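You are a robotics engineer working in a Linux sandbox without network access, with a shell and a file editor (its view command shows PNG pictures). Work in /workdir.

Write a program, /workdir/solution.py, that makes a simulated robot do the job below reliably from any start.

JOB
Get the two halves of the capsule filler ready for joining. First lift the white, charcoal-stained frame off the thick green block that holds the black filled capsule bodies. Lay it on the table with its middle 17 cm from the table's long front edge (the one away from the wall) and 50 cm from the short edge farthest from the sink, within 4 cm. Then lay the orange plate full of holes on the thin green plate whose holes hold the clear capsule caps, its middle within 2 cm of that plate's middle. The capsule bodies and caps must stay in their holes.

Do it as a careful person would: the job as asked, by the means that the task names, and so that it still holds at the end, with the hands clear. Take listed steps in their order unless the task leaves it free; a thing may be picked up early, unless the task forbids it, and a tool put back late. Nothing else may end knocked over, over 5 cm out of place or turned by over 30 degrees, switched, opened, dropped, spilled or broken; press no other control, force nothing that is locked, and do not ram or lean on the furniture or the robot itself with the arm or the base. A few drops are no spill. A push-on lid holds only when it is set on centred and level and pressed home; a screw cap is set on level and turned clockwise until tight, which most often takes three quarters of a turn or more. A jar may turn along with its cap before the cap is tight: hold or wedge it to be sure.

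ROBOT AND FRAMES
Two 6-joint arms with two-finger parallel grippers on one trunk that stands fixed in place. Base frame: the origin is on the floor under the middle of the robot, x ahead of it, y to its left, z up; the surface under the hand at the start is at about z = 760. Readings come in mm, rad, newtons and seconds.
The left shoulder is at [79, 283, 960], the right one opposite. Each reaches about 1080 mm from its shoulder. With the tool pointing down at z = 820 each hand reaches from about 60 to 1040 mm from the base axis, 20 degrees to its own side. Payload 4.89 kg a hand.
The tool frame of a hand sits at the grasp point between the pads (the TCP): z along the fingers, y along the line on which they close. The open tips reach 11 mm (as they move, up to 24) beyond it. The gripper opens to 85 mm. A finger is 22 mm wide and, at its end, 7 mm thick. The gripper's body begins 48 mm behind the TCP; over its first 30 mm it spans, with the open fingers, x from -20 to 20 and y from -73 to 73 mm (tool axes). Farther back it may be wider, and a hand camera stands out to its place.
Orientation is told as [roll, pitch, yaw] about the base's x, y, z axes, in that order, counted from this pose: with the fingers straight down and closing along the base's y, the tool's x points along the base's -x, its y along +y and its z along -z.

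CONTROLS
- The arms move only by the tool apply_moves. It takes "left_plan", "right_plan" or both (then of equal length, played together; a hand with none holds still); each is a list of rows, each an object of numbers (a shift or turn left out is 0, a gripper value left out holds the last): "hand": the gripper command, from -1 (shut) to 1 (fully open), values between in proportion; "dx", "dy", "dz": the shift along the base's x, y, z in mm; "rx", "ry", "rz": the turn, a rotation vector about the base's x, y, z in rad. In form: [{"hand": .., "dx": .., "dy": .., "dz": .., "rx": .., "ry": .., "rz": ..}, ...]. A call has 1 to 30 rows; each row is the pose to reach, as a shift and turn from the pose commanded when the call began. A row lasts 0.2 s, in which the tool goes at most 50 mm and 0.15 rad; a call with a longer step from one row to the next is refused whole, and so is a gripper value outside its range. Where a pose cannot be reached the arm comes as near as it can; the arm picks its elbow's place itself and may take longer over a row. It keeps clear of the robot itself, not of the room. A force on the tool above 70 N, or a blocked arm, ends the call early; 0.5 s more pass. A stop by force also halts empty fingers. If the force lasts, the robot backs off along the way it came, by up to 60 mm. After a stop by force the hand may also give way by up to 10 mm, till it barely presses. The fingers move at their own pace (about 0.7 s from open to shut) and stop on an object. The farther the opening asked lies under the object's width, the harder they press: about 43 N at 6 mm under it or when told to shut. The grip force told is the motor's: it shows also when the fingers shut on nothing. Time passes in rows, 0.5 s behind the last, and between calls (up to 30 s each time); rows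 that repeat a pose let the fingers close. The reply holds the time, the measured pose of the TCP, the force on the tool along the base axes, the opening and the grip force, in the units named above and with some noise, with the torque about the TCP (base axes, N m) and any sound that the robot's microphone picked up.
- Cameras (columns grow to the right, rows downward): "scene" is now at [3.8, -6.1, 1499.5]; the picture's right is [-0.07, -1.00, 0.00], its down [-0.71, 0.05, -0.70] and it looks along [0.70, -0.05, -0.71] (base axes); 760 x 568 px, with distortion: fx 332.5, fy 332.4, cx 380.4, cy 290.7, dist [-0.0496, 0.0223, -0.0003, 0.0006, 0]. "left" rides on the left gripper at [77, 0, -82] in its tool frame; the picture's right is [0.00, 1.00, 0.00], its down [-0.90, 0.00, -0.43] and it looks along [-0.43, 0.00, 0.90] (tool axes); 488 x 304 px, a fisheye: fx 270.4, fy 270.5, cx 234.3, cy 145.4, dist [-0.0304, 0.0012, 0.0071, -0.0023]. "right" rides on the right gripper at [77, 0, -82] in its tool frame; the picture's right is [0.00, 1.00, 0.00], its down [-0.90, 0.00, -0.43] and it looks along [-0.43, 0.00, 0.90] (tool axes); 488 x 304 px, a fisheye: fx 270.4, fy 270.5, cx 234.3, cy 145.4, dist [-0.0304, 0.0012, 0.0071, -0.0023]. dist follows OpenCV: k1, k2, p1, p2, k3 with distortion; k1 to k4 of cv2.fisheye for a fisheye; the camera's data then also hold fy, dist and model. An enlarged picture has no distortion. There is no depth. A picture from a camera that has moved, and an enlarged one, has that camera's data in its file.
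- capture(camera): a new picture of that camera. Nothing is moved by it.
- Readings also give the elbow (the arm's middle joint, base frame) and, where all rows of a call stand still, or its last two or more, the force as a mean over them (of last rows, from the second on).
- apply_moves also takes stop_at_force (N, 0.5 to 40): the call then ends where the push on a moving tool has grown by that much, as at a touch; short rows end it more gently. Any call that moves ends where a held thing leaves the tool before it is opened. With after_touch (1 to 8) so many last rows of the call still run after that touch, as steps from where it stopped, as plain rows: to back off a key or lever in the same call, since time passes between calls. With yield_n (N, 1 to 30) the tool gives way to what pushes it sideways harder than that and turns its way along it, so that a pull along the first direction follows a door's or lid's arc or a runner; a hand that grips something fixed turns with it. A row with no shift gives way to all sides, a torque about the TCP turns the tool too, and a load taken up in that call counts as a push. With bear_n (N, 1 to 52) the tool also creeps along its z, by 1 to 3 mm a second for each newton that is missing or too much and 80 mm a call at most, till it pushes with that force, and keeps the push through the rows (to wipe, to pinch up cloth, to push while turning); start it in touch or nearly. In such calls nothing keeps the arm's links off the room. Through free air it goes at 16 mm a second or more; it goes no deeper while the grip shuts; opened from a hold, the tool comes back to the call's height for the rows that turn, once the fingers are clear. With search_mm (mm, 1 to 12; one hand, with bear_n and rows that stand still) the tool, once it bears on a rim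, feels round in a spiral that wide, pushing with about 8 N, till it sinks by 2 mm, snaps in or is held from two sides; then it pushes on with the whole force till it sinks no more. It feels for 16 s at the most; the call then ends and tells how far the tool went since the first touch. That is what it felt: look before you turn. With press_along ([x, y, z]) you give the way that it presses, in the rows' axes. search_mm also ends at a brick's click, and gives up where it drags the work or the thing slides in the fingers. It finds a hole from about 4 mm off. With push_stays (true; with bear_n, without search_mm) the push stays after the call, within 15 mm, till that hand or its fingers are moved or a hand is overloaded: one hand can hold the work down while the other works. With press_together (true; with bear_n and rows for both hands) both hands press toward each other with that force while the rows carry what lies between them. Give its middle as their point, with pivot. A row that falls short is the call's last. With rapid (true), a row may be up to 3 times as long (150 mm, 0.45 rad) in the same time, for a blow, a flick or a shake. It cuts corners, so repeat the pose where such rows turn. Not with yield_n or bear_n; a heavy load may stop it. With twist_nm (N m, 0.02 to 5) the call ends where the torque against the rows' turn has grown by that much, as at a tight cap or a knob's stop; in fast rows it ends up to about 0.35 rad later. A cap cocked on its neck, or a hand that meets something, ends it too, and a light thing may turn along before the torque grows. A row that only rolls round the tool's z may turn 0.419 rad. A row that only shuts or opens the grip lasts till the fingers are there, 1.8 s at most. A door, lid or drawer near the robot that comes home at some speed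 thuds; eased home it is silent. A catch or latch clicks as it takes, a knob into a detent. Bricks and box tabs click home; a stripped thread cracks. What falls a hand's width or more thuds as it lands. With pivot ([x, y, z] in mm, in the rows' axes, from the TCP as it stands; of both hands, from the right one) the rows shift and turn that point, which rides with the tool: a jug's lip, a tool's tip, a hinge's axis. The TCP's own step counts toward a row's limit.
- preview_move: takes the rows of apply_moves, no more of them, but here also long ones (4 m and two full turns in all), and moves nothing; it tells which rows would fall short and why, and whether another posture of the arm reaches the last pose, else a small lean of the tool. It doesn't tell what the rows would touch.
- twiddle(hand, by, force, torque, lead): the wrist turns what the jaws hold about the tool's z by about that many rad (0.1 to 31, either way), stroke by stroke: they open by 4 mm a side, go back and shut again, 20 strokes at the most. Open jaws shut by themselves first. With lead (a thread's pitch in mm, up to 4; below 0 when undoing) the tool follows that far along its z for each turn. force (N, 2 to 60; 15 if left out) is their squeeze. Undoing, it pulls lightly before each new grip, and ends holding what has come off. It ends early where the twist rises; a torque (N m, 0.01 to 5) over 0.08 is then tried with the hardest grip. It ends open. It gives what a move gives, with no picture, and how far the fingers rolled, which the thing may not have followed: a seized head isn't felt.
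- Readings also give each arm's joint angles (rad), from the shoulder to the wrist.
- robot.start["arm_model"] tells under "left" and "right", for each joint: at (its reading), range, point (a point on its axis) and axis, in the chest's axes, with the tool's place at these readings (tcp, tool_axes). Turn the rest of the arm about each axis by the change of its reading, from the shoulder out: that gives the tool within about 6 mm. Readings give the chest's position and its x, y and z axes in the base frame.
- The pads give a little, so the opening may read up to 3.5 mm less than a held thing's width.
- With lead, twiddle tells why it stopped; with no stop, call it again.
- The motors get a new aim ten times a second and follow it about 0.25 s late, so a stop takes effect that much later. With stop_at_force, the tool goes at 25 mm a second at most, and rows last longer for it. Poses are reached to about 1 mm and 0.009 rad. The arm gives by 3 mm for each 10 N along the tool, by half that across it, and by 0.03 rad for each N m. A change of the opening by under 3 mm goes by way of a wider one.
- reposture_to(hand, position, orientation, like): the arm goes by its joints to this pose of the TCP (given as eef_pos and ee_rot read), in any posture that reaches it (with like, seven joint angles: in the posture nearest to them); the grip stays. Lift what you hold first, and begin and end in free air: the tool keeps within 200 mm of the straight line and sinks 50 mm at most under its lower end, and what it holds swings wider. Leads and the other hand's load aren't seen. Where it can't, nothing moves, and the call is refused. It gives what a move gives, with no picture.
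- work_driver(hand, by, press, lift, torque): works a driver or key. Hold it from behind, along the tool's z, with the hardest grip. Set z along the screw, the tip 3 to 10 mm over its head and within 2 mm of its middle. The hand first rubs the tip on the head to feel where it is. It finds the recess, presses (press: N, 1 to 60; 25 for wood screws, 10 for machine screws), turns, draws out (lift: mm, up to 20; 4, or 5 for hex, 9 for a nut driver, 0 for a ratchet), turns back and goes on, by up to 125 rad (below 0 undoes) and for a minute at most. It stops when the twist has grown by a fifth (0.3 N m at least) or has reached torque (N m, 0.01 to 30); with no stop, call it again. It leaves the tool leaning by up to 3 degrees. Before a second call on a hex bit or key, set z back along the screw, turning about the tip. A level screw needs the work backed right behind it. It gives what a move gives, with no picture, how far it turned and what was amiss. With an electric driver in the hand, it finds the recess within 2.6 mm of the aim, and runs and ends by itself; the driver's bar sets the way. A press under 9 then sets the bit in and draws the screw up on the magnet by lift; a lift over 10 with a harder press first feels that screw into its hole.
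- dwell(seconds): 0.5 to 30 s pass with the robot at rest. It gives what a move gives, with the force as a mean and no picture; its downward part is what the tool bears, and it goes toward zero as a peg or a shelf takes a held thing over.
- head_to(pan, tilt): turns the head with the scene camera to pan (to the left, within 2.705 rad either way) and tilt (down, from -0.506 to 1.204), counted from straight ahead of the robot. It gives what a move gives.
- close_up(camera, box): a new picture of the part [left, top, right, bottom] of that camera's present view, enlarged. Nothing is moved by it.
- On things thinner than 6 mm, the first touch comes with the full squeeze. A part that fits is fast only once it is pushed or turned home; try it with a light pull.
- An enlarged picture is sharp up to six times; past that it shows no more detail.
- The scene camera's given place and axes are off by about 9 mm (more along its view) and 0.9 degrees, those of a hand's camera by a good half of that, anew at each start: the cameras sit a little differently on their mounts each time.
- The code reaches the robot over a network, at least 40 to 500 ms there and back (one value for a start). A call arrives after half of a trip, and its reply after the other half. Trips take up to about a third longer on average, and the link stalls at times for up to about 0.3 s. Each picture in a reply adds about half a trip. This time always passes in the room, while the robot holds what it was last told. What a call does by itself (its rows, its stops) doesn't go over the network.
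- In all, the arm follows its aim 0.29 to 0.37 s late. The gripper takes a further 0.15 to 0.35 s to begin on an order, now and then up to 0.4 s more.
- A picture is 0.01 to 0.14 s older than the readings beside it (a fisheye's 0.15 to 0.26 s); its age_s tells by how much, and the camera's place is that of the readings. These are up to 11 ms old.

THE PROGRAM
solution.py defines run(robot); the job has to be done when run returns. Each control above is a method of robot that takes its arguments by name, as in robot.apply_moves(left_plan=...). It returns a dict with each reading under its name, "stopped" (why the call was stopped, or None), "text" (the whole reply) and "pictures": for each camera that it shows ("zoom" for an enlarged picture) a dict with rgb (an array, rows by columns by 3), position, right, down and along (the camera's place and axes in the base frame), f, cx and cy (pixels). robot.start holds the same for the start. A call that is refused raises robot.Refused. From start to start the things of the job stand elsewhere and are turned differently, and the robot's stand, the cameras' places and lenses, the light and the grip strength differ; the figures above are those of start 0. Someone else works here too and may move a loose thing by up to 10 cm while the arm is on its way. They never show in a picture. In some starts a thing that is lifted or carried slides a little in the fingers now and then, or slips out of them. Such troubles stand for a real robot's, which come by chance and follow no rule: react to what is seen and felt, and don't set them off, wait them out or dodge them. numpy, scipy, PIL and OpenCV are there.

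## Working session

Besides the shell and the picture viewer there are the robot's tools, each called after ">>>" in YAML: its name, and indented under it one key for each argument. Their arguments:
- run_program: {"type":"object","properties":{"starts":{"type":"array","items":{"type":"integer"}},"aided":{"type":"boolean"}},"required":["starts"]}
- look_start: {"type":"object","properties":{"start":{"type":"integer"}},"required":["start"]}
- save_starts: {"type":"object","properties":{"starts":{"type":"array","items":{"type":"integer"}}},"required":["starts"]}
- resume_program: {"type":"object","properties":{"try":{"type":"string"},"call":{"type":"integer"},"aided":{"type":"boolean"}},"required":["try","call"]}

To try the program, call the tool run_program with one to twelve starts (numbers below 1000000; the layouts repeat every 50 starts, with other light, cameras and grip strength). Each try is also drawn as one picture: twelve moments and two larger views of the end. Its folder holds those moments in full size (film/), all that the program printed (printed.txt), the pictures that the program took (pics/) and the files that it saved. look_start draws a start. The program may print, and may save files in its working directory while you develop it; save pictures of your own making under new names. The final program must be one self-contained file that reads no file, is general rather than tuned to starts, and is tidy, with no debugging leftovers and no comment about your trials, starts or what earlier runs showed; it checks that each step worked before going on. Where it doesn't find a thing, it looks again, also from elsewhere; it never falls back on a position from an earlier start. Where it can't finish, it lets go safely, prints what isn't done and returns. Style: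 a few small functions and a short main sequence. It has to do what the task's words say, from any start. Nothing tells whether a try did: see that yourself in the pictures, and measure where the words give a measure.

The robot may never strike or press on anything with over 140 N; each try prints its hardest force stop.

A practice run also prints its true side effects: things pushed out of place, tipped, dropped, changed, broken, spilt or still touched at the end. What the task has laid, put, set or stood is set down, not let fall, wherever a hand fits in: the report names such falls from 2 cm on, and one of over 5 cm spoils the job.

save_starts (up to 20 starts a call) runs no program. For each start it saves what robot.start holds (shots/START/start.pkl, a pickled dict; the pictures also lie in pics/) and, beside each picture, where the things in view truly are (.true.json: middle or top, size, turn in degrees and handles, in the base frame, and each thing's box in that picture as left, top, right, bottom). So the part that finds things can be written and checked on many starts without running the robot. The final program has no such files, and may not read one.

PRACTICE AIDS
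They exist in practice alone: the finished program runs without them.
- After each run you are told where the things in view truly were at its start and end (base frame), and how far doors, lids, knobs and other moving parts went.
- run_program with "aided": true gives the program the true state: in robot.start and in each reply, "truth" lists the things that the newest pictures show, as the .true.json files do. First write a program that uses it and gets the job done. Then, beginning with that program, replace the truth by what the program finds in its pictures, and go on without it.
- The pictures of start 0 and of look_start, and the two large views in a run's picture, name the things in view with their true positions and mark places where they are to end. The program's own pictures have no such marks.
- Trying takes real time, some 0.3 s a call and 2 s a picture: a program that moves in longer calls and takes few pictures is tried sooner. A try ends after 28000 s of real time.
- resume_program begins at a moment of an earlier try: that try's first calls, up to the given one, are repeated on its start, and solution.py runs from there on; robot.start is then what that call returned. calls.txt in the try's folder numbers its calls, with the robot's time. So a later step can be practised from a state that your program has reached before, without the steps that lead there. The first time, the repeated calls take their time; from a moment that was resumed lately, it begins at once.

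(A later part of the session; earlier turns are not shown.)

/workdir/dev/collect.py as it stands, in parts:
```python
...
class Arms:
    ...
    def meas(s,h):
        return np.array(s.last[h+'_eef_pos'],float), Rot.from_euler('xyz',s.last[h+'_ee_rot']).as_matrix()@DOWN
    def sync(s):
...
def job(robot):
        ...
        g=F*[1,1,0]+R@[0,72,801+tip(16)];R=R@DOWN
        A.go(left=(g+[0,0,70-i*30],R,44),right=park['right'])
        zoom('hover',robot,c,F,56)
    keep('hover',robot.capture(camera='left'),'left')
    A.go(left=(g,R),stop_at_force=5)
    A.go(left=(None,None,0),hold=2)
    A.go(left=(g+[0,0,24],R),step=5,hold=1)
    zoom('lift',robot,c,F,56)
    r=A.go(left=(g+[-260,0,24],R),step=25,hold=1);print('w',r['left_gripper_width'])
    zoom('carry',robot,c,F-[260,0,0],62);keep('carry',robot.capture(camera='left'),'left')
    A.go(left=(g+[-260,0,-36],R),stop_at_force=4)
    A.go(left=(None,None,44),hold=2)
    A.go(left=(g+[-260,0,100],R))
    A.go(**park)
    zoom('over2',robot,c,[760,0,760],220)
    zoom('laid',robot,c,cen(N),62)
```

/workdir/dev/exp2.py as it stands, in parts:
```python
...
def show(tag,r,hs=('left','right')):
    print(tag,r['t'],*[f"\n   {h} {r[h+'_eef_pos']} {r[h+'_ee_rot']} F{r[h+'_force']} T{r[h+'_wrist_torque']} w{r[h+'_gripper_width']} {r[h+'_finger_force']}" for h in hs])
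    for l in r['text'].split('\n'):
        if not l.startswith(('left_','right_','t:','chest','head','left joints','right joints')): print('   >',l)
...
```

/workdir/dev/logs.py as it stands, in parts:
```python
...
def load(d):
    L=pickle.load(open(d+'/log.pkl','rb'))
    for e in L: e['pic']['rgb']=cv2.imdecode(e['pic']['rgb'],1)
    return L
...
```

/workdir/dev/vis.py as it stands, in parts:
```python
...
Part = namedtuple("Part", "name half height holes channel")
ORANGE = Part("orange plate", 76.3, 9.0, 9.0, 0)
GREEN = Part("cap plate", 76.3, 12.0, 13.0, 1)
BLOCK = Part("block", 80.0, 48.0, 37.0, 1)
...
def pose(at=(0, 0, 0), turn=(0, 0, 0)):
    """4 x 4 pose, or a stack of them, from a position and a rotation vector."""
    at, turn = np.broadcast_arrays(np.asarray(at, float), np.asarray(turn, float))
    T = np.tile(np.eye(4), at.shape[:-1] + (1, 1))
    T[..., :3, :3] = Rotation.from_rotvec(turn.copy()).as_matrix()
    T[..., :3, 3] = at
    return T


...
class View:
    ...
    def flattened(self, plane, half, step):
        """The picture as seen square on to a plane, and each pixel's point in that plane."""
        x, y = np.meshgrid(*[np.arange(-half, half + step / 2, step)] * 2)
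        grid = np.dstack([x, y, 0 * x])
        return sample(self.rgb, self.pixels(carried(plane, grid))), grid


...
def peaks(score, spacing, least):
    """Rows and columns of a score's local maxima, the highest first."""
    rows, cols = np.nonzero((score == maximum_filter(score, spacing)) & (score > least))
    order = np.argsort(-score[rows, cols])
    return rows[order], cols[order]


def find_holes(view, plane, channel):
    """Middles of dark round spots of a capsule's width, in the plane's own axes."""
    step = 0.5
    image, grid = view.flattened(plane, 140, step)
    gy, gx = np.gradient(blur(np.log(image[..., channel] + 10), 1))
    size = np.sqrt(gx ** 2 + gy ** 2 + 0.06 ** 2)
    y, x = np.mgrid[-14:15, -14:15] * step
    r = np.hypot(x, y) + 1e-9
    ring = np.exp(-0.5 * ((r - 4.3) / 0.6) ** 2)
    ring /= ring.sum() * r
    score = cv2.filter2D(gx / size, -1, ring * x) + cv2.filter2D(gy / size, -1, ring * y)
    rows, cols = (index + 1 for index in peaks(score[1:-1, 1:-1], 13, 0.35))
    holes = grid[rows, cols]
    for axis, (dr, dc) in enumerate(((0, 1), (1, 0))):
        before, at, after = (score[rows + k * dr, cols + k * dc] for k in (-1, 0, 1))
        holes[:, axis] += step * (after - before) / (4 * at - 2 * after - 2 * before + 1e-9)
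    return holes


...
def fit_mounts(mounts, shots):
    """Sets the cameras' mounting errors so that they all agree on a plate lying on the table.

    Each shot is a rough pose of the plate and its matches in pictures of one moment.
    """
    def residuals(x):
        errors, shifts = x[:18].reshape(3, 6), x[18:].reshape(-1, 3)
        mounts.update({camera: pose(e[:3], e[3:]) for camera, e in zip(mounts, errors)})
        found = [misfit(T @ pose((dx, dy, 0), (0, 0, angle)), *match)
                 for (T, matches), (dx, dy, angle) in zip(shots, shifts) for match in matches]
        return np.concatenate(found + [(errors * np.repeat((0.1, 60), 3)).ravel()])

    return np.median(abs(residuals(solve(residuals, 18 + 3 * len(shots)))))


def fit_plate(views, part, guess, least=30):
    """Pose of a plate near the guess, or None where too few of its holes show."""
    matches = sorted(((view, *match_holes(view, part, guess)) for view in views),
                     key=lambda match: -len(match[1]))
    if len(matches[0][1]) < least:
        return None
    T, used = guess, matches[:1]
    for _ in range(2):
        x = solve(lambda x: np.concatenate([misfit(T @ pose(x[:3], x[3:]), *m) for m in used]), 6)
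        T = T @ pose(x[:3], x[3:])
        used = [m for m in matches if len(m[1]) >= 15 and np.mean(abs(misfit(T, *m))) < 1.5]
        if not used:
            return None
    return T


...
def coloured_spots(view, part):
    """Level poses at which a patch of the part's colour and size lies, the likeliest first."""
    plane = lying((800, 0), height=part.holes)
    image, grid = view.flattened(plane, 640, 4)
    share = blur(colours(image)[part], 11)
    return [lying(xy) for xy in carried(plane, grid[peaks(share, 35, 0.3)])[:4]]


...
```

View /workdir/dev/a.png

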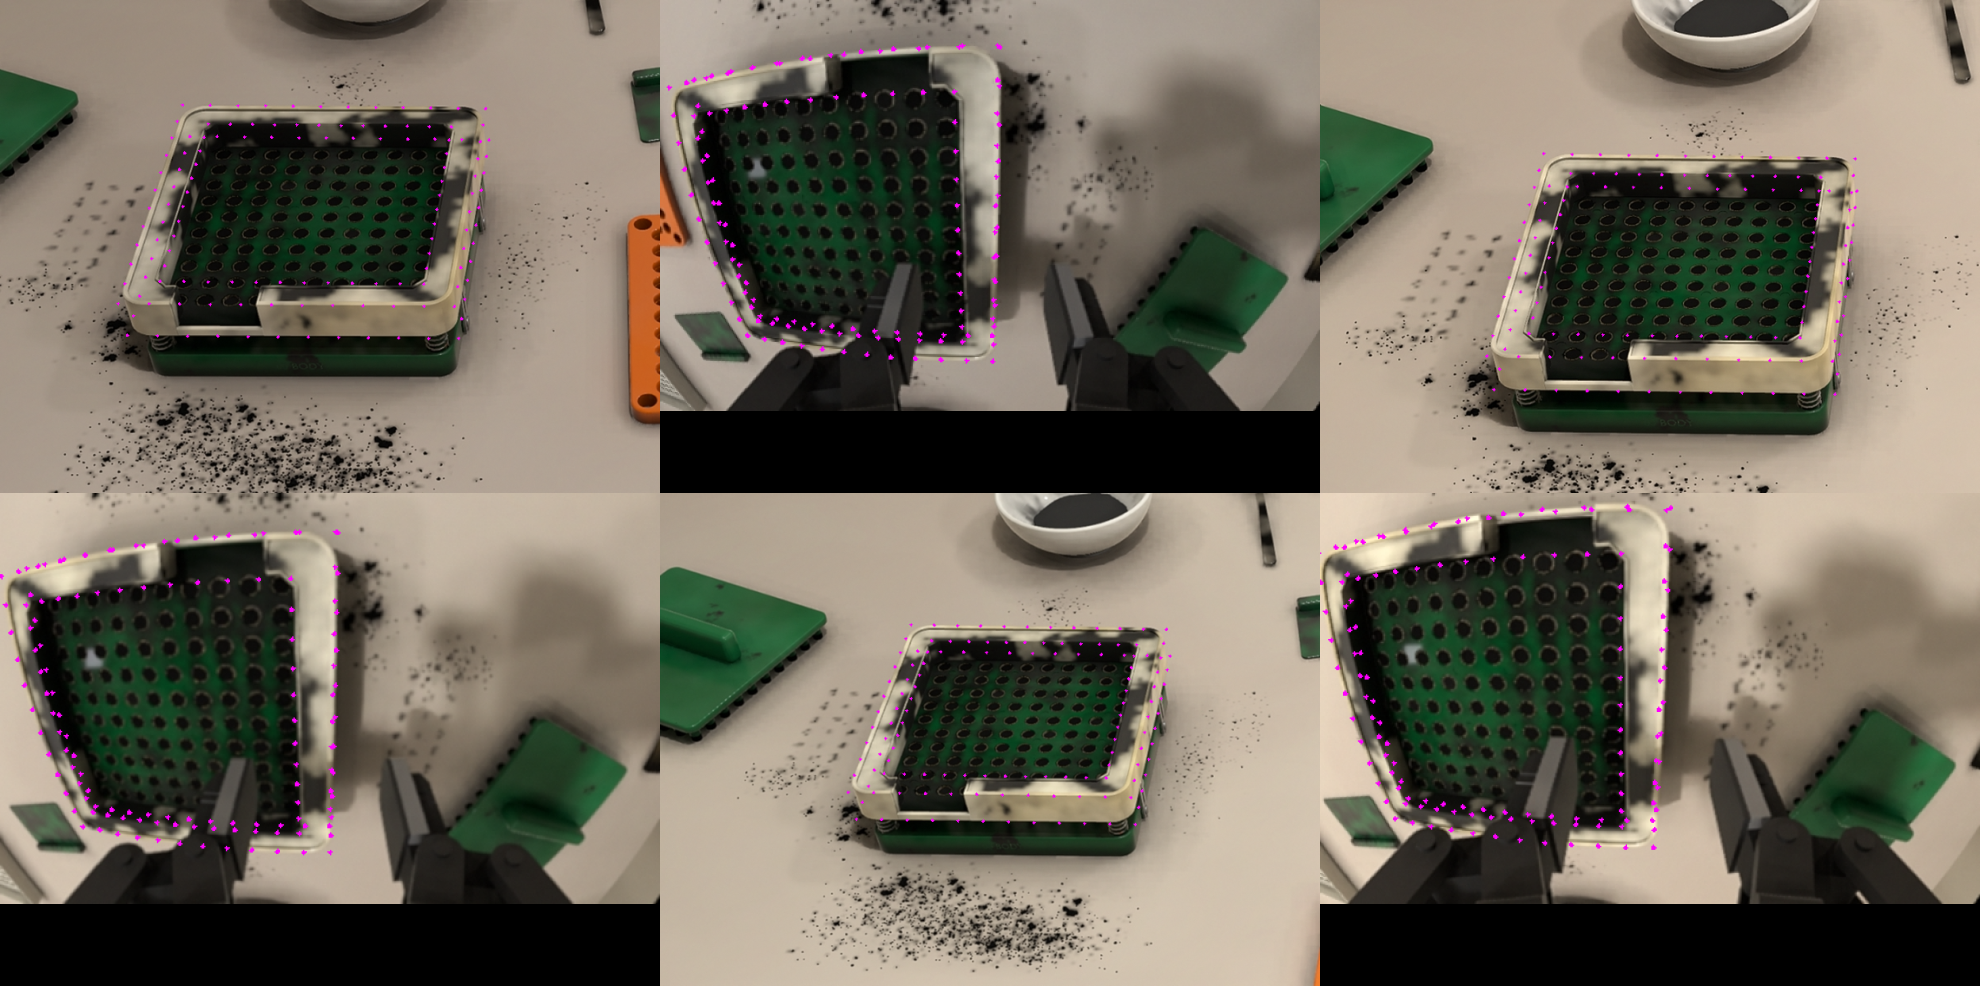

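```bash
cd /workdir/dev; cat > main.py <<'E'
"""Gets the two halves of a capsule filler ready for joining.

The left hand pinches a rail of the frame, lifts it off the block and lays it on the table.
The orange plate is wider than a gripper, so both hands squeeze it between their fingertips
and lay it on the cap plate, holes over caps.

Lengths are in mm and angles in rad. A pose is a 4 x 4 matrix in the base frame; that of a
part lies in the middle of its underside.
"""
from collections import namedtuple
from itertools import product

import cv2
import numpy as np
from numpy.linalg import inv, norm
from scipy.ndimage import maximum_filter
from scipy.optimize import least_squares
from scipy.spatial.transform import Rotation

TABLE_Z = 760.0
FROM_FRONT_EDGE = 170.0
FROM_LEFT_EDGE = 500.0      # the sink stands beyond the table's right end

# half: half its width; holes: the height at which its holes show; channel: the colour in
# which they show best; edges: (half width, height, side from which the edge can be seen).
Part = namedtuple("Part", "name half height holes channel edges")
ORANGE = Part("orange plate", 76.3, 9.0, 9.0, 0, ())
GREEN = Part("cap plate", 76.3, 16.0, 13.0, 1, ((76.3, 0.5, 1), (76.3, 11.5, -1)))
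BLOCK = Part("block", 80.0, 48.0, 36.0, 1, ())
FRAME = Part("frame", 80.0, 20.5, None, None,
             ((80, 20.5, 0), (63.5, 20.5, 0), (80, 0, 1), (63.5, 6, -1)))
CAP_FACE = 12.0             # height of the cap plate's face, from which the caps stand out
RAIL = 16.5                 # width of the frame's rails
PITCH = 13.0                # distance from hole to hole
HOLES = np.vstack([PITCH * np.array(list(product(np.arange(10) - 4.5, repeat=2))),
                   list(product((-68.0, 68.0), repeat=2))])

SIDE = {"left": 1, "right": -1}
QUARTER = np.pi / 2
DOWN = np.diag([-1.0, 1.0, -1.0, 1.0])
OPENING = 40.0              # of the fingers, unless they pinch or press
HOVER = 60.0                # height from which the hands come down on a part
CARRY_HEIGHT = 26.0
GAP = 8.0                   # between fingertip and plate before the squeeze
SQUEEZE = 8.0               # how far each hand aims into the plate, for about 14 N
MAX_STRETCH = 808.0         # shoulder to wrist, with the elbow still a little bent


class Setback(Exception):
    """A step did not work out and has to be looked at afresh."""


# Geometry

def pose(at=(0, 0, 0), turn=(0, 0, 0)):
    """A pose, or a stack of them, from positions and rotation vectors."""
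    at, turn = np.broadcast_arrays(np.asarray(at, float), np.asarray(turn, float))
    T = np.tile(np.eye(4), at.shape[:-1] + (1, 1))
    T[..., :3, :3] = Rotation.from_rotvec(turn.copy()).as_matrix()
    T[..., :3, 3] = at
    return T


def level(xy, angle=0.0, above=0.0):
    return pose((xy[0], xy[1], TABLE_Z + above), (0, 0, angle))


def levelled(T, above=0.0):
    return level(place(T), yaw(T), above)


def raised(T, by):
    return pose((0, 0, by)) @ T


def place(T):
    return T[..., :3, 3]


def height(T):
    return T[2, 3] - TABLE_Z


def yaw(T):
    return np.arctan2(T[1, 0], T[0, 0])


def apart(A, B):
    return norm((place(A) - place(B))[..., :2], axis=-1)


def lies_flat(T, above=0.0):
    return abs(height(T) - above) < 4.5 and T[2, 2] > np.cos(0.04)


def difference(A, B):
    """Shift and rotation vector that take pose A to pose B."""
    return np.r_[place(B) - place(A), Rotation.from_matrix(B[:3, :3] @ A[:3, :3].T).as_rotvec()]


def between(A, B, share):
    step = difference(A, B) * share
    return pose(place(A) + step[:3], step[3:]) @ pose(-place(A)) @ A


def quarter_turns(T):
    """The four poses that describe one square part, the least turned first."""
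    return sorted((T @ pose(turn=(0, 0, k * QUARTER)) for k in range(4)), key=lambda U: abs(yaw(U)))


def carried(T, points):
    return np.asarray(points, float) @ np.swapaxes(T[..., :3, :3], -1, -2) + T[..., None, :3, 3]


def mirrored(*points):
    return np.array([(i * x, j * y, z) for x, y, z in points for i in (1, -1) for j in (1, -1)])


def footprint(part, T):
    ticks = np.linspace(3 - part.half, part.half - 3, 13)
    return carried(T, list(product(ticks, ticks, [0])))


def floor_under(points, things, margin):
    """For each point, the z of the table or of the highest thing within the margin of it."""
    floor = np.full(points.shape[:-1], TABLE_Z)
    for part, T in things.items():
        over = abs(carried(inv(T), points)[..., :2]).max(-1) < part.half + margin
        floor = np.maximum(floor, over * (T[2, 3] + part.height))
    return floor


def in_the_way(things, part, T, margin):
    """Height of the highest thing under or beside a part at T; zero on the bare table."""
    return floor_under(footprint(part, T), things, margin).max() - TABLE_Z


def without(things, part):
    return {other: T for other, T in things.items() if other is not part}


# Pictures

class View:
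    """A picture, with its camera's pose corrected by that camera's mounting error."""

    def __init__(self, camera, picture, mounts):
        self.camera, self.lens, self.mounts = camera, picture, mounts
        self.rgb = np.asarray(picture["rgb"], np.float32)
        self.told = pose(picture["position"])
        self.told[:3, :3] = np.column_stack([picture[k] for k in ("right", "down", "along")])

    def pixels(self, points):
        lens, T = self.lens, self.told @ self.mounts[self.camera]
        rays = (points - place(T)) @ T[:3, :3]
        xy = rays[..., :2] / np.maximum(rays[..., 2:], 1e-3)
        if "dist" in lens:
            r = norm(xy, axis=-1, keepdims=True) + 1e-9
            if lens["model"] == "fisheye":
                angle = np.arctan(r)
                xy = xy * angle / r * np.polyval([*lens["dist"][::-1], 1], angle ** 2)
            else:
                xy = xy * (1 + lens["dist"][0] * r ** 2 + lens["dist"][1] * r ** 4)
        return xy * (lens["f"], lens.get("fy", lens["f"])) + (lens["cx"], lens["cy"])

    def mm_per_pixel(self, T):
        return norm(place(T) - place(self.told)) / self.lens["f"]

    def flattened(self, plane, half, step):
        """The picture as seen square on to a plane, and each pixel's point in that plane."""
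        x, y = np.meshgrid(*[np.arange(-half, half + step / 2, step)] * 2)
        grid = np.dstack([x, y, 0 * x])
        return sample(self.rgb, self.pixels(carried(plane, grid))), grid


def sample(image, pixels):
    return cv2.remap(image, pixels.astype(np.float32), None, cv2.INTER_LINEAR)


def blur(image, sigma):
    return cv2.GaussianBlur(image.astype(np.float32), (0, 0), sigma)


def peaks(score, spacing, least):
    """Rows and columns of a score's local maxima, the highest first."""
    rows, cols = np.nonzero((score == maximum_filter(score, spacing)) & (score > least))
    order = np.argsort(-score[rows, cols])
    return rows[order], cols[order]


def colours(rgb):
    """Masks of what has the colour of each plate."""
    r, g, b = np.moveaxis(rgb + 4, -1, 0)
    green = (g > 1.15 * r) & (g > 1.1 * b)
    dark = (r + g + b < 0.3 * np.percentile(r + g + b, 80)) & rgb.any(-1)
    return {ORANGE: (r > 1.55 * g) & (r > 2.2 * b) & (r > 50), GREEN: green, BLOCK: green | dark}


def coloured_spots(view, part):
    """Level poses at which a patch of the part's colour and size lies, the likeliest first."""
    plane = level((850, 0), above=part.holes)
    image, grid = view.flattened(plane, 640, 4)
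    share = blur(colours(image)[part], 11)
    return [level(xy) for xy in carried(plane, grid[peaks(share, 35, 0.3)])[:6]]


def find_holes(view, plane, channel):
    """Middles of dark round spots of a capsule's width, in the plane's own axes."""
    step = 0.5
    image, grid = view.flattened(plane, 140, step)
    gy, gx = np.gradient(blur(np.log(image[..., channel] + 10), 1))
    size = np.sqrt(gx ** 2 + gy ** 2 + 0.06 ** 2)
    y, x = np.mgrid[-14:15, -14:15] * step
    r = np.hypot(x, y) + 1e-9
    ring = np.exp(-0.5 * ((r - 4.3) / 0.6) ** 2)
    ring /= ring.sum() * r
    score = cv2.filter2D(gx / size, -1, ring * x) + cv2.filter2D(gy / size, -1, ring * y)
    around = blur(image, 6)
    score *= around[..., channel] > 0.9 * around.max(2)
    rows, cols = (index + 1 for index in peaks(score[1:-1, 1:-1], 13, 0.35))
    holes = grid[rows, cols]
    for axis, (dr, dc) in enumerate(((0, 1), (1, 0))):
        before, at, after = (score[rows + k * dr, cols + k * dc] for k in (-1, 0, 1))
        holes[:, axis] += step * (after - before) / (4 * at - 2 * after - 2 * before + 1e-9)
    return holes


def match_holes(view, part, guess):
    """The part's holes that a view shows near the guess: (view, points on the part, pixels)."""
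    plane = guess @ pose((0, 0, part.holes))
    holes = find_holes(view, plane, part.channel)
    spots = holes[:, 0] + 1j * holes[:, 1]
    links = (spots[:, None] - spots).ravel()
    links = links[abs(abs(links) - PITCH) < 3]
    heading = np.exp(0.25j * np.angle(np.sum(links ** 4)))
    rows = [links[abs(np.angle(links / way)) < 0.3] for way in (heading, 1j * heading)]
    if min(map(len, rows)) < 8:
        return view, np.zeros((0, 3)), np.zeros((0, 2))
    cells = holes[:, :2] @ inv([(np.median(row.real), np.median(row.imag)) for row in rows])
    phase = np.angle(-np.exp(2j * np.pi * cells).sum(0)) / (2 * np.pi)
    middles = phase + np.array(list(product(range(-4, 5), repeat=2)))
    gaps = norm((middles[:, None] + HOLES / PITCH)[:, :, None] - cells, axis=-1)
    votes = (gaps.min(2) < 0.16) @ np.repeat((1, 3), (100, 4))
    gaps = gaps[np.argmax(votes - 0.5 * norm(middles, axis=1))]
    seen = gaps.min(1) < 0.16
    points = np.column_stack([HOLES[seen], np.full(seen.sum(), part.holes)])
    return view, points, view.pixels(carried(plane, holes[gaps.argmin(1)[seen]]))


def misfit(T, view, points, pixels):
    """How far, across the line of sight, points of a part at T lie from where they were seen."""
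    return (view.pixels(carried(T, points)) - pixels).ravel() * view.mm_per_pixel(T)


def solve(residuals, count):
    return least_squares(lambda x: np.concatenate(residuals(x)), np.zeros(count),
                         loss="soft_l1", f_scale=0.3, x_scale="jac", max_nfev=60).x


def fit_holes(views, part, guess):
    """Pose of a plate near the guess, or None where too few of its holes show."""
    matches = sorted((match_holes(view, part, guess) for view in views), key=lambda m: -len(m[1]))
    T, used = guess, [m for m in matches[:1] if len(m[1]) >= 30]
    for _ in range(2):
        if not used:
            return None
        x = solve(lambda x: [misfit(T @ pose(x[:3], x[3:]), *m) for m in used], 6)
        T = T @ pose(x[:3], x[3:])
        used = [m for m in matches if len(m[1]) >= 15 and np.mean(abs(misfit(T, *m))) < 2]
    return T


def fit_mounts(mounts, shots):
    """Sets the cameras' mounting errors so that they agree on plates that lie on the table.

    A shot is a plate's rough pose and its matches at one moment. Returns the worst misfit.
    """
    def residuals(x):
        errors, shifts = x[:18].reshape(3, 6), x[18:].reshape(-1, 3)
        mounts.update({camera: pose(e[:3], e[3:]) for camera, e in zip(mounts, errors)})
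        found = [misfit(T @ pose((dx, dy, 0), (0, 0, angle)), *match)
                 for (T, matches), (dx, dy, angle) in zip(shots, shifts) for match in matches]
        return found + [(errors * np.repeat((0.1, 60), 3)).ravel()]

    return max(np.median(abs(r)) for r in residuals(solve(residuals, 18 + 3 * len(shots)))[:-1])


def edge_field(view, part):
    """Strength and direction, as a doubled angle, of the edges that may be the part's."""
    image, allowed = np.log(view.rgb + 25), 1
    if part is GREEN:
        masks = colours(blur(view.rgb, 1))
        image, allowed = np.dstack([masks[GREEN]] * 2), blur(masks[ORANGE], 3)[..., None] < 0.02
    gy, gx = np.gradient(blur(image, 1), axis=(0, 1))
    field = np.dstack([(gx * gx - gy * gy).sum(2), 2 * (gx * gy).sum(2)])
    return allowed * field / ((gx * gx + gy * gy).sum(2, keepdims=True) + 0.002)


def edge_scores(part, poses, view, field, samples):
    """For each pose, how well the part's visible edges fall on edges of the picture."""
    sides = pose(turn=np.outer(range(4), (0, 0, QUARTER)))
    marks = [((x, x * y, z), (0, 1, 0), (facing, 0, 0))
             for x, z, facing in part.edges for y in np.linspace(-0.85, 0.85, samples)]
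    points, ways, facings = (carried(sides, column).reshape(-1, 3) for column in zip(*marks))
    visible = np.sum((carried(inv(poses), [place(view.told)]) - points) * facings, axis=2) >= 0
    pixels = view.pixels(carried(poses, points))
    u, v = np.moveaxis(view.pixels(carried(poses, points + ways)) - pixels, -1, 0)
    straight, diagonal = np.moveaxis(sample(field, pixels), -1, 0)
    agreement = ((v * v - u * u) * straight - 2 * u * v * diagonal) / (u * u + v * v + 1e-9)
    return np.sum(agreement * visible, axis=1) / visible.sum(1)


def fit_edges(views, part, poses):
    """A part's pose, refined from the best of a stack of poses, and how well its edges fit."""
    chance = np.random.default_rng(0)
    freedom = np.array((1, 1, 0, 0, 0, 0.01) if part is GREEN else (1, 1, 1, 0.01, 0.01, 0.01))
    edges = [edge_field(view, part) for view in views]
    for width, kept, samples in ((3.0, 24, 6), (1.5, 8, 12), (0.6, 3, 16)):
        fields = [blur(e, width / view.mm_per_pixel(poses[0])) for view, e in zip(views, edges)]

        def rate(stack):
            return np.mean([edge_scores(part, stack, *pair, samples)
                            for pair in zip(views, fields)], axis=0)

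        scores = np.concatenate([rate(poses[i:i + 5000]) for i in range(0, len(poses), 5000)])
        poses = poses[np.argsort(-scores)[:kept]]
        for _ in range(8):
            steps = chance.normal(size=(100, 6)) * freedom * np.linspace(0, width, 100)[:, None]
            tries = poses[:, None] @ pose(steps[:, :3], steps[:, 3:])
            scores = rate(tries.reshape(-1, 4, 4)).reshape(len(poses), -1)
            poses = tries[np.arange(len(poses)), scores.argmax(1)]
    return poses[scores.max(1).argmax()], scores.max()


def poses_around(T, reach, rises=(0,)):
    """A grid of shifted and turned poses of a square part."""
    shifts, turns = np.arange(-reach, reach + 1, 6), np.radians(np.arange(-45, 45, 5))
    grid = np.array(list(product(shifts, shifts, rises, [0], [0], turns)))
    return T @ pose(grid[:, :3], grid[:, 3:])


def find_table_edge(view, start, heading):
    """The first long straight edge beyond a point on the table: (outward normal, offset)."""
    best, edge = 0, None
    for angle in heading + np.radians(np.arange(-10, 10.1, 0.5)):
        plane = level(start, angle) @ pose((450, 0, 0))
        image, grid = view.flattened(plane, 350, 2)
        steps = np.gradient(blur(np.log(image[25:-25] + 10), 1), axis=1)
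        low, high = np.percentile(steps, (35, 65), axis=0)
        strength = np.maximum(low, -high).max(1)
        found = np.flatnonzero((strength == maximum_filter(strength, 9)) & (strength > 0.02))
        if len(found) and strength[found[0]] > best:
            best = strength[found[0]]
            edge = plane[:2, 0], plane[:2, 0] @ plane[:2, 3] + grid[0, found[0], 0]
    return edge


# Planning

def tip_reach(opening):
    """How far the fingertips stand beyond the TCP."""
    return np.sqrt(57.5 ** 2 - (opening / 2 - 5.5) ** 2) - 33


def fingertips(opening):
    return mirrored((11, opening / 2 + 7, tip_reach(opening)))


def arm_shape(hand, tools):
    """For tool poses: the arm's stretch, and the middles of its wrist joints and forearm."""
    shoulder = np.array((60, 420 * SIDE[hand], 960))
    third = place(tools) - 242 * tools[..., :3, 2]
    x, y, _ = np.moveaxis(third - shoulder, -1, 0)
    heading = np.arctan2(y, x) + SIDE[hand] * np.arcsin(134 / np.maximum(np.hypot(x, y), 134))
    across = np.stack([-np.sin(heading), np.cos(heading), 0 * heading], axis=-1)
    link = np.cross(tools[..., :3, 2], across)
    second = third - 100 * link / norm(link, axis=-1, keepdims=True)
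    first = second + SIDE[hand] * 134 * across
    joints = third, second, (first + second) / 2, first, 0.85 * first + 0.15 * shoulder
    return norm(first - shoulder, axis=-1), np.stack(joints, axis=-2)


def usable(hand, tools, things, opening=OPENING):
    """For tool poses: whether the arm reaches them and keeps off the table and the things."""
    stretch, joints = arm_shape(hand, tools)
    y, z = opening / 2, tip_reach(opening)
    links = mirrored((11, y + 10, z - 22), (11, y + 14, z - 35), (14, y + 31, z - 48),
                     (20, 68, -70), (38, 38, -80))
    camera = list(product((62, 95), (-18, 18), (-72, -100)))
    fine = stretch < MAX_STRETCH
    for points, margin, room in ((carried(tools, fingertips(opening)), 5, -1),
                                 (carried(tools, np.vstack([links, camera])), 8, 7),
                                 (joints, 60, 65)):
        fine &= np.all(points[..., 2] - floor_under(points, things, margin) > room, axis=-1)
    return fine


def gaze(hand, T, roll=0.0):
    """Tool pose from which the hand's camera looks at a part and leaves the head its view."""
    for pitch, distance, swing in product((0.25, 0.5, 0.75), (290, 380), (0.95, 0.7)):
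        R = pose(turn=(0, 0, -SIDE[hand] * swing)) @ pose(turn=(0, -pitch, 0)) @ DOWN
        sight = R[:3, :3] @ (-0.43, 0, 0.9)
        tool = pose(place(T) - distance * sight, SIDE[hand] * roll * sight) @ R @ pose((-77, 0, 82))
        if usable(hand, tool, {}):
            return tool
    raise Setback("a part lies too far away to look at")


def side_grip(hand, lean, pitch, gap, rise):
    """Tool pose, in the orange plate's axes, with its outer fingertip at the plate's side.

    The hand leans outward, so that its inner finger clears the plate, and pitches toward the
    robot for reach. Its lowest corner is rise above the plate's underside.
    """
    side = SIDE[hand]
    R = pose(turn=(0, -pitch, 0)) @ pose(turn=(-side * lean, 0, 0)) @ DOWN
    x, y, _ = R[:3, :3] @ (12 * np.sin(pitch), side * OPENING / 2, tip_reach(OPENING))
    lowest = carried(R, fingertips(OPENING))[:, 2].min()
    return pose((-x, side * (ORANGE.half + gap) - y, rise - lowest)) @ R


class Carry:
    """A two-handed carry of the orange plate, with the tilts of the hands that suit it best."""

    def __init__(self, start, end, things):
        self.start, self.end = start, end
        self.rise = GREEN.height - CAP_FACE + 0.8 if lies_flat(start, CAP_FACE - 2.5) else 1.8
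        self.height = max(CARRY_HEIGHT, height(start) + 10)
        self.cost = 12 * abs(yaw(end) - yaw(start)) + 6 * abs(yaw(start)) + 6 * abs(yaw(end))
        self.tilts = {}
        for hand in SIDE:
            if self.cost < np.inf:
                self.cost += self.choose_tilts(hand, things)

    def plate(self, share):
        return between(levelled(self.start, self.height), levelled(self.end, self.height), share)

    def grip(self, hand, share, gap, tilts=None):
        first, last, pitch = self.tilts[hand] if tilts is None else tilts
        return side_grip(hand, first + share * (last - first), pitch, gap, self.rise)

    def tools(self, plate, share, gap):
        return {hand: plate @ self.grip(hand, share, gap) for hand in SIDE}

    def choose_tilts(self, hand, things):
        """Picks the hand's lean at both ends and its pitch; returns how awkward they are."""
        stages = [(raised(self.start, HOVER), 0, GAP), (self.start, 0, GAP),
                  (raised(self.end, 5), 1, GAP), (raised(self.end, HOVER), 1, GAP)]
        stages += [(self.plate(share), share, -SQUEEZE) for share in np.linspace(0, 1, 5)]
        if any(in_the_way(things, ORANGE, T, 5) > CARRY_HEIGHT for T, _, _ in stages[5:]):
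            return np.inf
        leans, best = np.radians((15, 22, 30, 38, 45)), np.inf
        for first, last, pitch in product(leans[:3], leans, np.radians((0, 10, 20, 30))):
            cost = 60 * pitch + 20 * (abs(first - 0.38) + abs(last - 0.38) + abs(last - first))
            if cost >= best:
                continue
            tools = np.array([T @ self.grip(hand, share, gap, (first, last, pitch))
                              for T, share, gap in stages])
            cost += max(0, arm_shape(hand, tools)[0].max() - 785)
            if cost < best and usable(hand, tools, things).all():
                best, self.tilts[hand] = cost, (first, last, pitch)
        return best


def plan_carry(start, end, things):
    """The easiest carry from one pose to another, or None."""
    starts, ends = ([U for U in quarter_turns(T) if -1.1 < yaw(U) < 1.45] for T in (start, end))
    carries = [Carry(a, b, without(things, ORANGE)) for a, b in product(starts, ends)]
    return min((c for c in carries if c.cost < np.inf), key=lambda c: c.cost, default=None)


def nearer_places(T, front_edge):
    """Poses on the table toward the robot from a plate's pose, the closest first."""
    normal, offset = front_edge
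    for distance, angle in product((15, 28, 50, 80, 120, 160, 200, 240),
                                   np.radians((180, 155, 205, 130, 230, 100, 260))):
        U = pose((distance * np.cos(angle), distance * np.sin(angle), 0)) @ levelled(T)
        if offset - normal @ U[:2, 3] > 110:
            yield U


def plan_slide(part, start, end, things):
    """(hand, tool pose) to draw a plate along by a fingertip on its leading rim, or None."""
    others = {other: T for other, T in without(things, part).items() if apart(T, start) > 30}
    if any(in_the_way(others, part, between(start, end, share), 5) for share in (0.35, 0.7, 1)):
        return None
    shift = (place(end) - place(start)) * (1, 1, 0)
    way = shift @ start[:3, :3]
    rim = carried(start, [71 * way / abs(way).max() + (0, 0, min(part.height, CAP_FACE))])[0]
    hands = sorted(SIDE, key=lambda hand: -SIDE[hand] * rim[1])
    for pitch, hand, U in product((0, 0.25, 0.5), hands, quarter_turns(start)[:3]):
        R = pose(turn=(0, 0, yaw(U))) @ pose(turn=(0, -pitch, 0)) @ DOWN
        tool = pose(rim) @ R @ pose((-11 * np.sign(pitch), 0, -tip_reach(0)))
        off_caps = abs(carried(inv(start) @ tool, fingertips(0))[:, :2]).max(1).min() > 63.5
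        tools = np.array([raised(pose(s) @ tool, z) for s in (0 * shift, shift) for z in (0, HOVER)])
        if (off_caps or part is ORANGE) and usable(hand, tools, others, 0).all():
            return hand, tool
    return None


def plan_pinch(frame, things):
    """The frame's pose, turned so that its left rail is one that can be pinched, and the grip."""
    for pitch, T in product((0, 0.3), quarter_turns(frame)[:3]):
        R = pose(turn=(0, -pitch, 0)) @ DOWN
        lowest = carried(R, fingertips(RAIL))[:, 2].min()
        for y in (FRAME.half - RAIL / 2, RAIL / 2 - FRAME.half):
            grip = pose((0, y, 9 - lowest)) @ R
            tools = np.array([T @ grip, raised(T @ grip, HOVER)])
            if usable("left", tools, without(without(things, FRAME), BLOCK)).all():
                return T, grip
    raise Setback("no rail of the frame can be reached")


# The robot

class Rig:
    """The robot, the poses its hands aim at, and what it has seen so far."""

    def __init__(self, robot):
        self.robot, self.reading = robot, robot.start
        self.aim = {hand: self.tool(hand) for hand in SIDE}
        self.mounts = {camera: np.eye(4) for camera in ("scene", *SIDE)}
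        self.overview = self.front_edge = self.goal = None
        self.things = {}
        self.caps_drawn = np.zeros(3)

    def tool(self, hand):
        turn = Rotation.from_euler("xyz", self.reading[hand + "_ee_rot"]).as_rotvec()
        return pose(self.reading[hand + "_eef_pos"], turn) @ DOWN

    def outward(self, hand):
        way = (place(self.aim["left"]) - place(self.aim["right"])) * (1, 1, 0)
        return SIDE[hand] * way / norm(way)

    def squeezes(self):
        return all(self.outward(hand) @ self.reading[hand + "_force"] > 3.5 for hand in SIDE)

    def pinches(self):
        return 8 < self.reading["left_gripper_width"] < 28 and self.reading["left_finger_force"] > 8

    def move(self, *waypoints, step=45, opening=None, **options):
        """Goes through {hand: pose} waypoints, so many mm a row; tells whether it got there."""
        rows = [{hand: self.aim[hand] for hand in waypoints[0]}]
        for goal in waypoints:
            last = rows[-1]
            steps = [difference(last[hand], goal[hand]) for hand in goal]
            count = int(max(max(norm(s[:3]), 330 * norm(s[3:])) for s in steps) / step) + 1
            rows += [{hand: between(last[hand], goal[hand], (i + 1) / count) for hand in goal}
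                     for i in range(count)]
        rows = rows[1:] + rows[-1:] * 2
        return all(self.play(rows[i:i + 30], opening, options) for i in range(0, len(rows), 30))

    def play(self, rows, opening, options):
        keys = "dx", "dy", "dz", "rx", "ry", "rz"
        fingers = {} if opening is None else {"hand": opening / 42.5 - 1}
        plans = {hand + "_plan": [dict(zip(keys, difference(self.aim[hand], row[hand]).tolist()),
                                       **fingers) for row in rows] for hand in rows[0]}
        self.reading = self.robot.apply_moves(**plans, **options)
        arrived = not self.reading["stopped"] and "short by" not in self.reading["text"]
        self.aim.update(rows[-1] if arrived else {hand: self.tool(hand) for hand in rows[0]})
        return arrived

    def shift(self, hands, by, **options):
        return self.move({hand: pose(by) @ self.aim[hand] for hand in hands}, **options)

    def descend(self, tools, opening=None):
        """Brings free hands down gently, making up for the error that their readings show."""
        for above, step in ((HOVER / 2, 20), (12, 5), (0, 3)):
            goal = {hand: raised(T, above) for hand, T in tools.items()}
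            require(self.move(goal, step=step, opening=opening, stop_at_force=5),
                    "a hand met something on its way down")
            for hand in tools:
                error = place(self.tool(hand)) - place(self.aim[hand])
                self.aim[hand] = pose(error * (0.5, 0.5, 0.8)) @ self.aim[hand]

    def let_go(self):
        """Sets down whatever the hands hold, frees it and lifts the hands clear."""
        low = [hand for hand in SIDE if height(self.aim[hand]) < 105]
        holding = ["left"] if self.pinches() else list(SIDE) if self.squeezes() else []
        if holding and sum(self.reading[hand + "_force"][2] for hand in holding) < 2:
            self.shift(holding, (0, 0, -65), step=2.5, stop_at_force=3)
        self.release(holding)
        if low:
            self.shift(low, (0, 0, HOVER), step=20)

    def release(self, hands):
        if len(hands) == 2:
            self.move({hand: pose((SQUEEZE + GAP - 2) * self.outward(hand)) @ self.aim[hand]
                       for hand in SIDE}, step=3)
        elif hands:
            self.shift(hands, (0, 0, 0), opening=OPENING)

    def park(self, hands=tuple(SIDE)):
        goal = {hand: level((400, 600 * SIDE[hand]), above=240) @ DOWN for hand in hands}
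        if any(apart(T, self.aim[hand]) > 20 for hand, T in goal.items()):
            self.move(goal, opening=OPENING)

    def look(self, camera):
        view = View(camera, self.robot.capture(camera=camera)["pictures"][camera], self.mounts)
        if camera == "scene":
            self.overview = view
        return view

    def zoom(self, T, view=None):
        """Enlarged picture of a part, by the head or by the camera that just took the view."""
        view = view or self.overview
        size = np.array(view.rgb.shape[1::-1])
        middle = np.clip(view.pixels(place(raised(T, 15))), 20, size - 20)
        half = np.array((175, 135)) / view.mm_per_pixel(T)
        box = np.clip([middle - half, middle + half], 0, size).astype(int).ravel().tolist()
        picture = self.robot.close_up(camera=view.camera, box=box)["pictures"]["zoom"]
        return View(view.camera, picture, self.mounts)

    def outlooks(self):
        """Views of the table: by the head with the arms aside, then by each hand from above."""
        self.park()
        yield self.look("scene")
        for hand, side in SIDE.items():
            for y in (450, 100):
                self.move({hand: level((620, y * side), above=340) @ pose(turn=(0, 0.1, 0)) @ DOWN})
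                yield self.look(hand)
            self.park()


def require(condition, otherwise):
    if not condition:
        raise Setback(otherwise)


# Finding things

def find_plate(rig, view, part):
    """Pose of a plate in a wide view, checked and measured on an enlarged picture, or None."""
    for spot in coloured_spots(view, part):
        T = fit_holes([rig.zoom(spot, view)], part, spot)
        if T is not None and (part is ORANGE or abs(height(T)) < 10):
            return levelled(T) if part is not ORANGE or lies_flat(T) else T
    if part is GREEN and ORANGE in rig.things:
        cover = levelled(rig.things[ORANGE])
        T, score = fit_edges([rig.zoom(cover, view)], GREEN, poses_around(cover, 90))
        if score > 0.12:
            return T
    return None


def survey(rig, *parts):
    """Finds these plates anew, from other viewpoints if need be."""
    missing = list(parts)
    for view in rig.outlooks():
        for part in list(missing):
            T = find_plate(rig, view, part)
            if T is not None:
                rig.things[part] = T
                missing.remove(part)
        if not missing:
            return
    raise Setback(f"the {missing[0].name} is not to be seen")


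def find_frame(rig):
    """Finds the frame where the hand last had it, else at the block or on the way from it."""
    block = rig.things[BLOCK]
    for guess in (rig.things.get(FRAME, block), between(block, rig.goal, 0.5), block, rig.goal):
        guess = levelled(guess)
        rig.move({"left": gaze("left", guess)}, opening=85)
        views = [rig.zoom(guess), rig.look("left")]
        T, score = fit_edges(views, FRAME, poses_around(guess, 72, (0, 16, 31)))
        if score > 0.33:
            rig.things[FRAME] = T
            return T
    raise Setback("the frame is not to be seen")


def follow_frame(rig, expected):
    """The frame's exact pose near the left hand, where it should still be about as expected."""
    nearby = expected @ pose(list(product((-5, 0, 5), repeat=3)))
    T, score = fit_edges([rig.zoom(expected), rig.look("left")], FRAME, nearby)
    require(score > 0.3, "the frame is not where it should be")
    rig.things[FRAME] = T
    return T


def follow_orange(rig, expected, within):
    """The orange plate's exact pose between the hands."""
    T = fit_holes([rig.look(hand) for hand in SIDE] + [rig.zoom(expected)], ORANGE, expected)
    require(T is not None and apart(T, expected) < within, "the orange plate is not where it was")
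    return T


# The steps

def calibrate(rig):
    """Finds how the cameras sit on their mounts, from the plates' holes as they all see them."""
    rig.robot.head_to(pan=0.0, tilt=0.8)
    rig.mounts.update({camera: np.eye(4) for camera in rig.mounts})
    shots = []
    for part, hands, rolls in ((ORANGE, SIDE, (-0.6, 0.6)), (GREEN, ["right"], (0.0,))):
        survey(rig, part)
        T = levelled(rig.things[part])
        for roll in rolls:
            rig.move({hand: gaze(hand, T, roll) for hand in hands})
            views = [rig.zoom(T)] + [rig.zoom(T, rig.look(hand)) for hand in hands]
            matches = [match_holes(view, part, T) for view in views]
            require(all(len(m[1]) > 75 for m in matches), f"the {part.name} is not where it was")
            shots.append((T, matches))
        require(fit_mounts(rig.mounts, shots) < 0.6, "the cameras disagree")


def measure_table(rig):
    """Finds the frame's place from the table's front edge and its left one."""
    survey(rig, BLOCK)
    for view in rig.outlooks():
        edges = [find_table_edge(view, place(rig.things[BLOCK]), way) for way in (np.pi, QUARTER)]
        if all(edges) and abs(edges[0][0] @ edges[1][0]) < 0.04:
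            normals, offsets = zip(*edges)
            rig.front_edge = edges[0]
            rig.goal = level(inv(normals) @ np.subtract(offsets, (FROM_FRONT_EDGE, FROM_LEFT_EDGE)))
            return
    raise Setback("the table's edges are not to be seen")


def slide(rig, part, ends):
    """Draws a plate over the table to the first of these poses that it can; returns the shift."""
    start = rig.things[part]
    for end in ends:
        plan = plan_slide(part, start, end, rig.things)
        if plan:
            break
    else:
        raise Setback(f"there is no way to draw the {part.name} to a better place")
    hand, tool = plan
    shift = (place(end) - place(start)) * (1, 1, 0)
    rig.move({hand: raised(tool, HOVER)}, opening=0)
    seen = fit_holes([rig.zoom(start), rig.look(hand)], part, start)
    require(seen is not None and apart(seen, start) < 4, f"the {part.name} is not where it was")
    rig.descend({hand: raised(tool, 3)})
    rig.move({hand: raised(tool, -2.5)}, step=2)
    rig.shift([hand], shift, step=6)
    rig.shift([hand], (0, 0, HOVER), step=20)
    survey(rig, ORANGE, GREEN)
    return shift


def pinch_frame(rig):
    """Takes the frame by a rail and lifts it clear; returns its pose."""
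    frame, grip = plan_pinch(find_frame(rig), rig.things)
    rig.move({"left": raised(frame @ grip, HOVER)}, {"left": raised(frame @ grip, HOVER / 2)},
             opening=OPENING)
    frame = follow_frame(rig, frame)
    rig.descend({"left": frame @ grip})
    rig.move({"left": frame @ grip}, opening=0)
    require(rig.pinches(), "the fingers missed the frame")
    lowest = footprint(FRAME, frame)[:, 2].min() - TABLE_Z
    rise = max(in_the_way(without(rig.things, FRAME), FRAME, frame, 20) + 7 - lowest, 10)
    require(rig.shift(["left"], (0, 0, rise), step=5) and rig.pinches(), "the frame slipped out")
    return follow_frame(rig, raised(frame, rise))


def carry_frame(rig, frame, end):
    """Carries the held frame low over what lies on the way; returns its pose over the end."""
    others, grip = without(rig.things, FRAME), inv(frame) @ rig.aim["left"]
    way = [between(frame, end, s) for s in np.linspace(0, 1, int(apart(frame, end) / 15) + 2)]
    way = [levelled(T, max(in_the_way(others, FRAME, T, 25) + 7, 18)) for T in way]
    arrived = rig.move(*({"left": T @ grip} for T in way), step=20)
    rig.things[FRAME] = rig.aim["left"] @ inv(grip)
    require(arrived and rig.pinches(), "the frame slipped out")
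    return follow_frame(rig, way[-1])


def frame_is_laid(rig):
    frame = find_frame(rig)
    return lies_flat(frame) and apart(frame, rig.goal) < 20


def lay_frame(rig):
    """Lifts the frame off the block, or from where it has got to, and lays it in its place."""
    survey(rig, BLOCK, ORANGE, GREEN)
    for part in (ORANGE, GREEN):
        if in_the_way({FRAME: rig.goal}, part, rig.things[part], 6):
            slide(rig, part, (T for T in nearer_places(rig.things[part], rig.front_edge)
                              if not in_the_way({FRAME: rig.goal}, part, T, 20)))
    frame = pinch_frame(rig)
    end = min(quarter_turns(rig.goal), key=lambda T: norm(difference(frame, T)[3:]))
    frame = carry_frame(rig, frame, end)
    grip = inv(frame) @ rig.aim["left"]
    rig.move({"left": levelled(end, height(frame)) @ grip}, {"left": raised(end, -4) @ grip},
             step=2, stop_at_force=3)
    rig.release(["left"])
    rig.shift(["left"], (0, 0, HOVER), step=20)
    require(frame_is_laid(rig), "the frame does not lie in its place")


def squeeze_orange(rig, carry):
    """Takes the orange plate between both hands and lifts it."""
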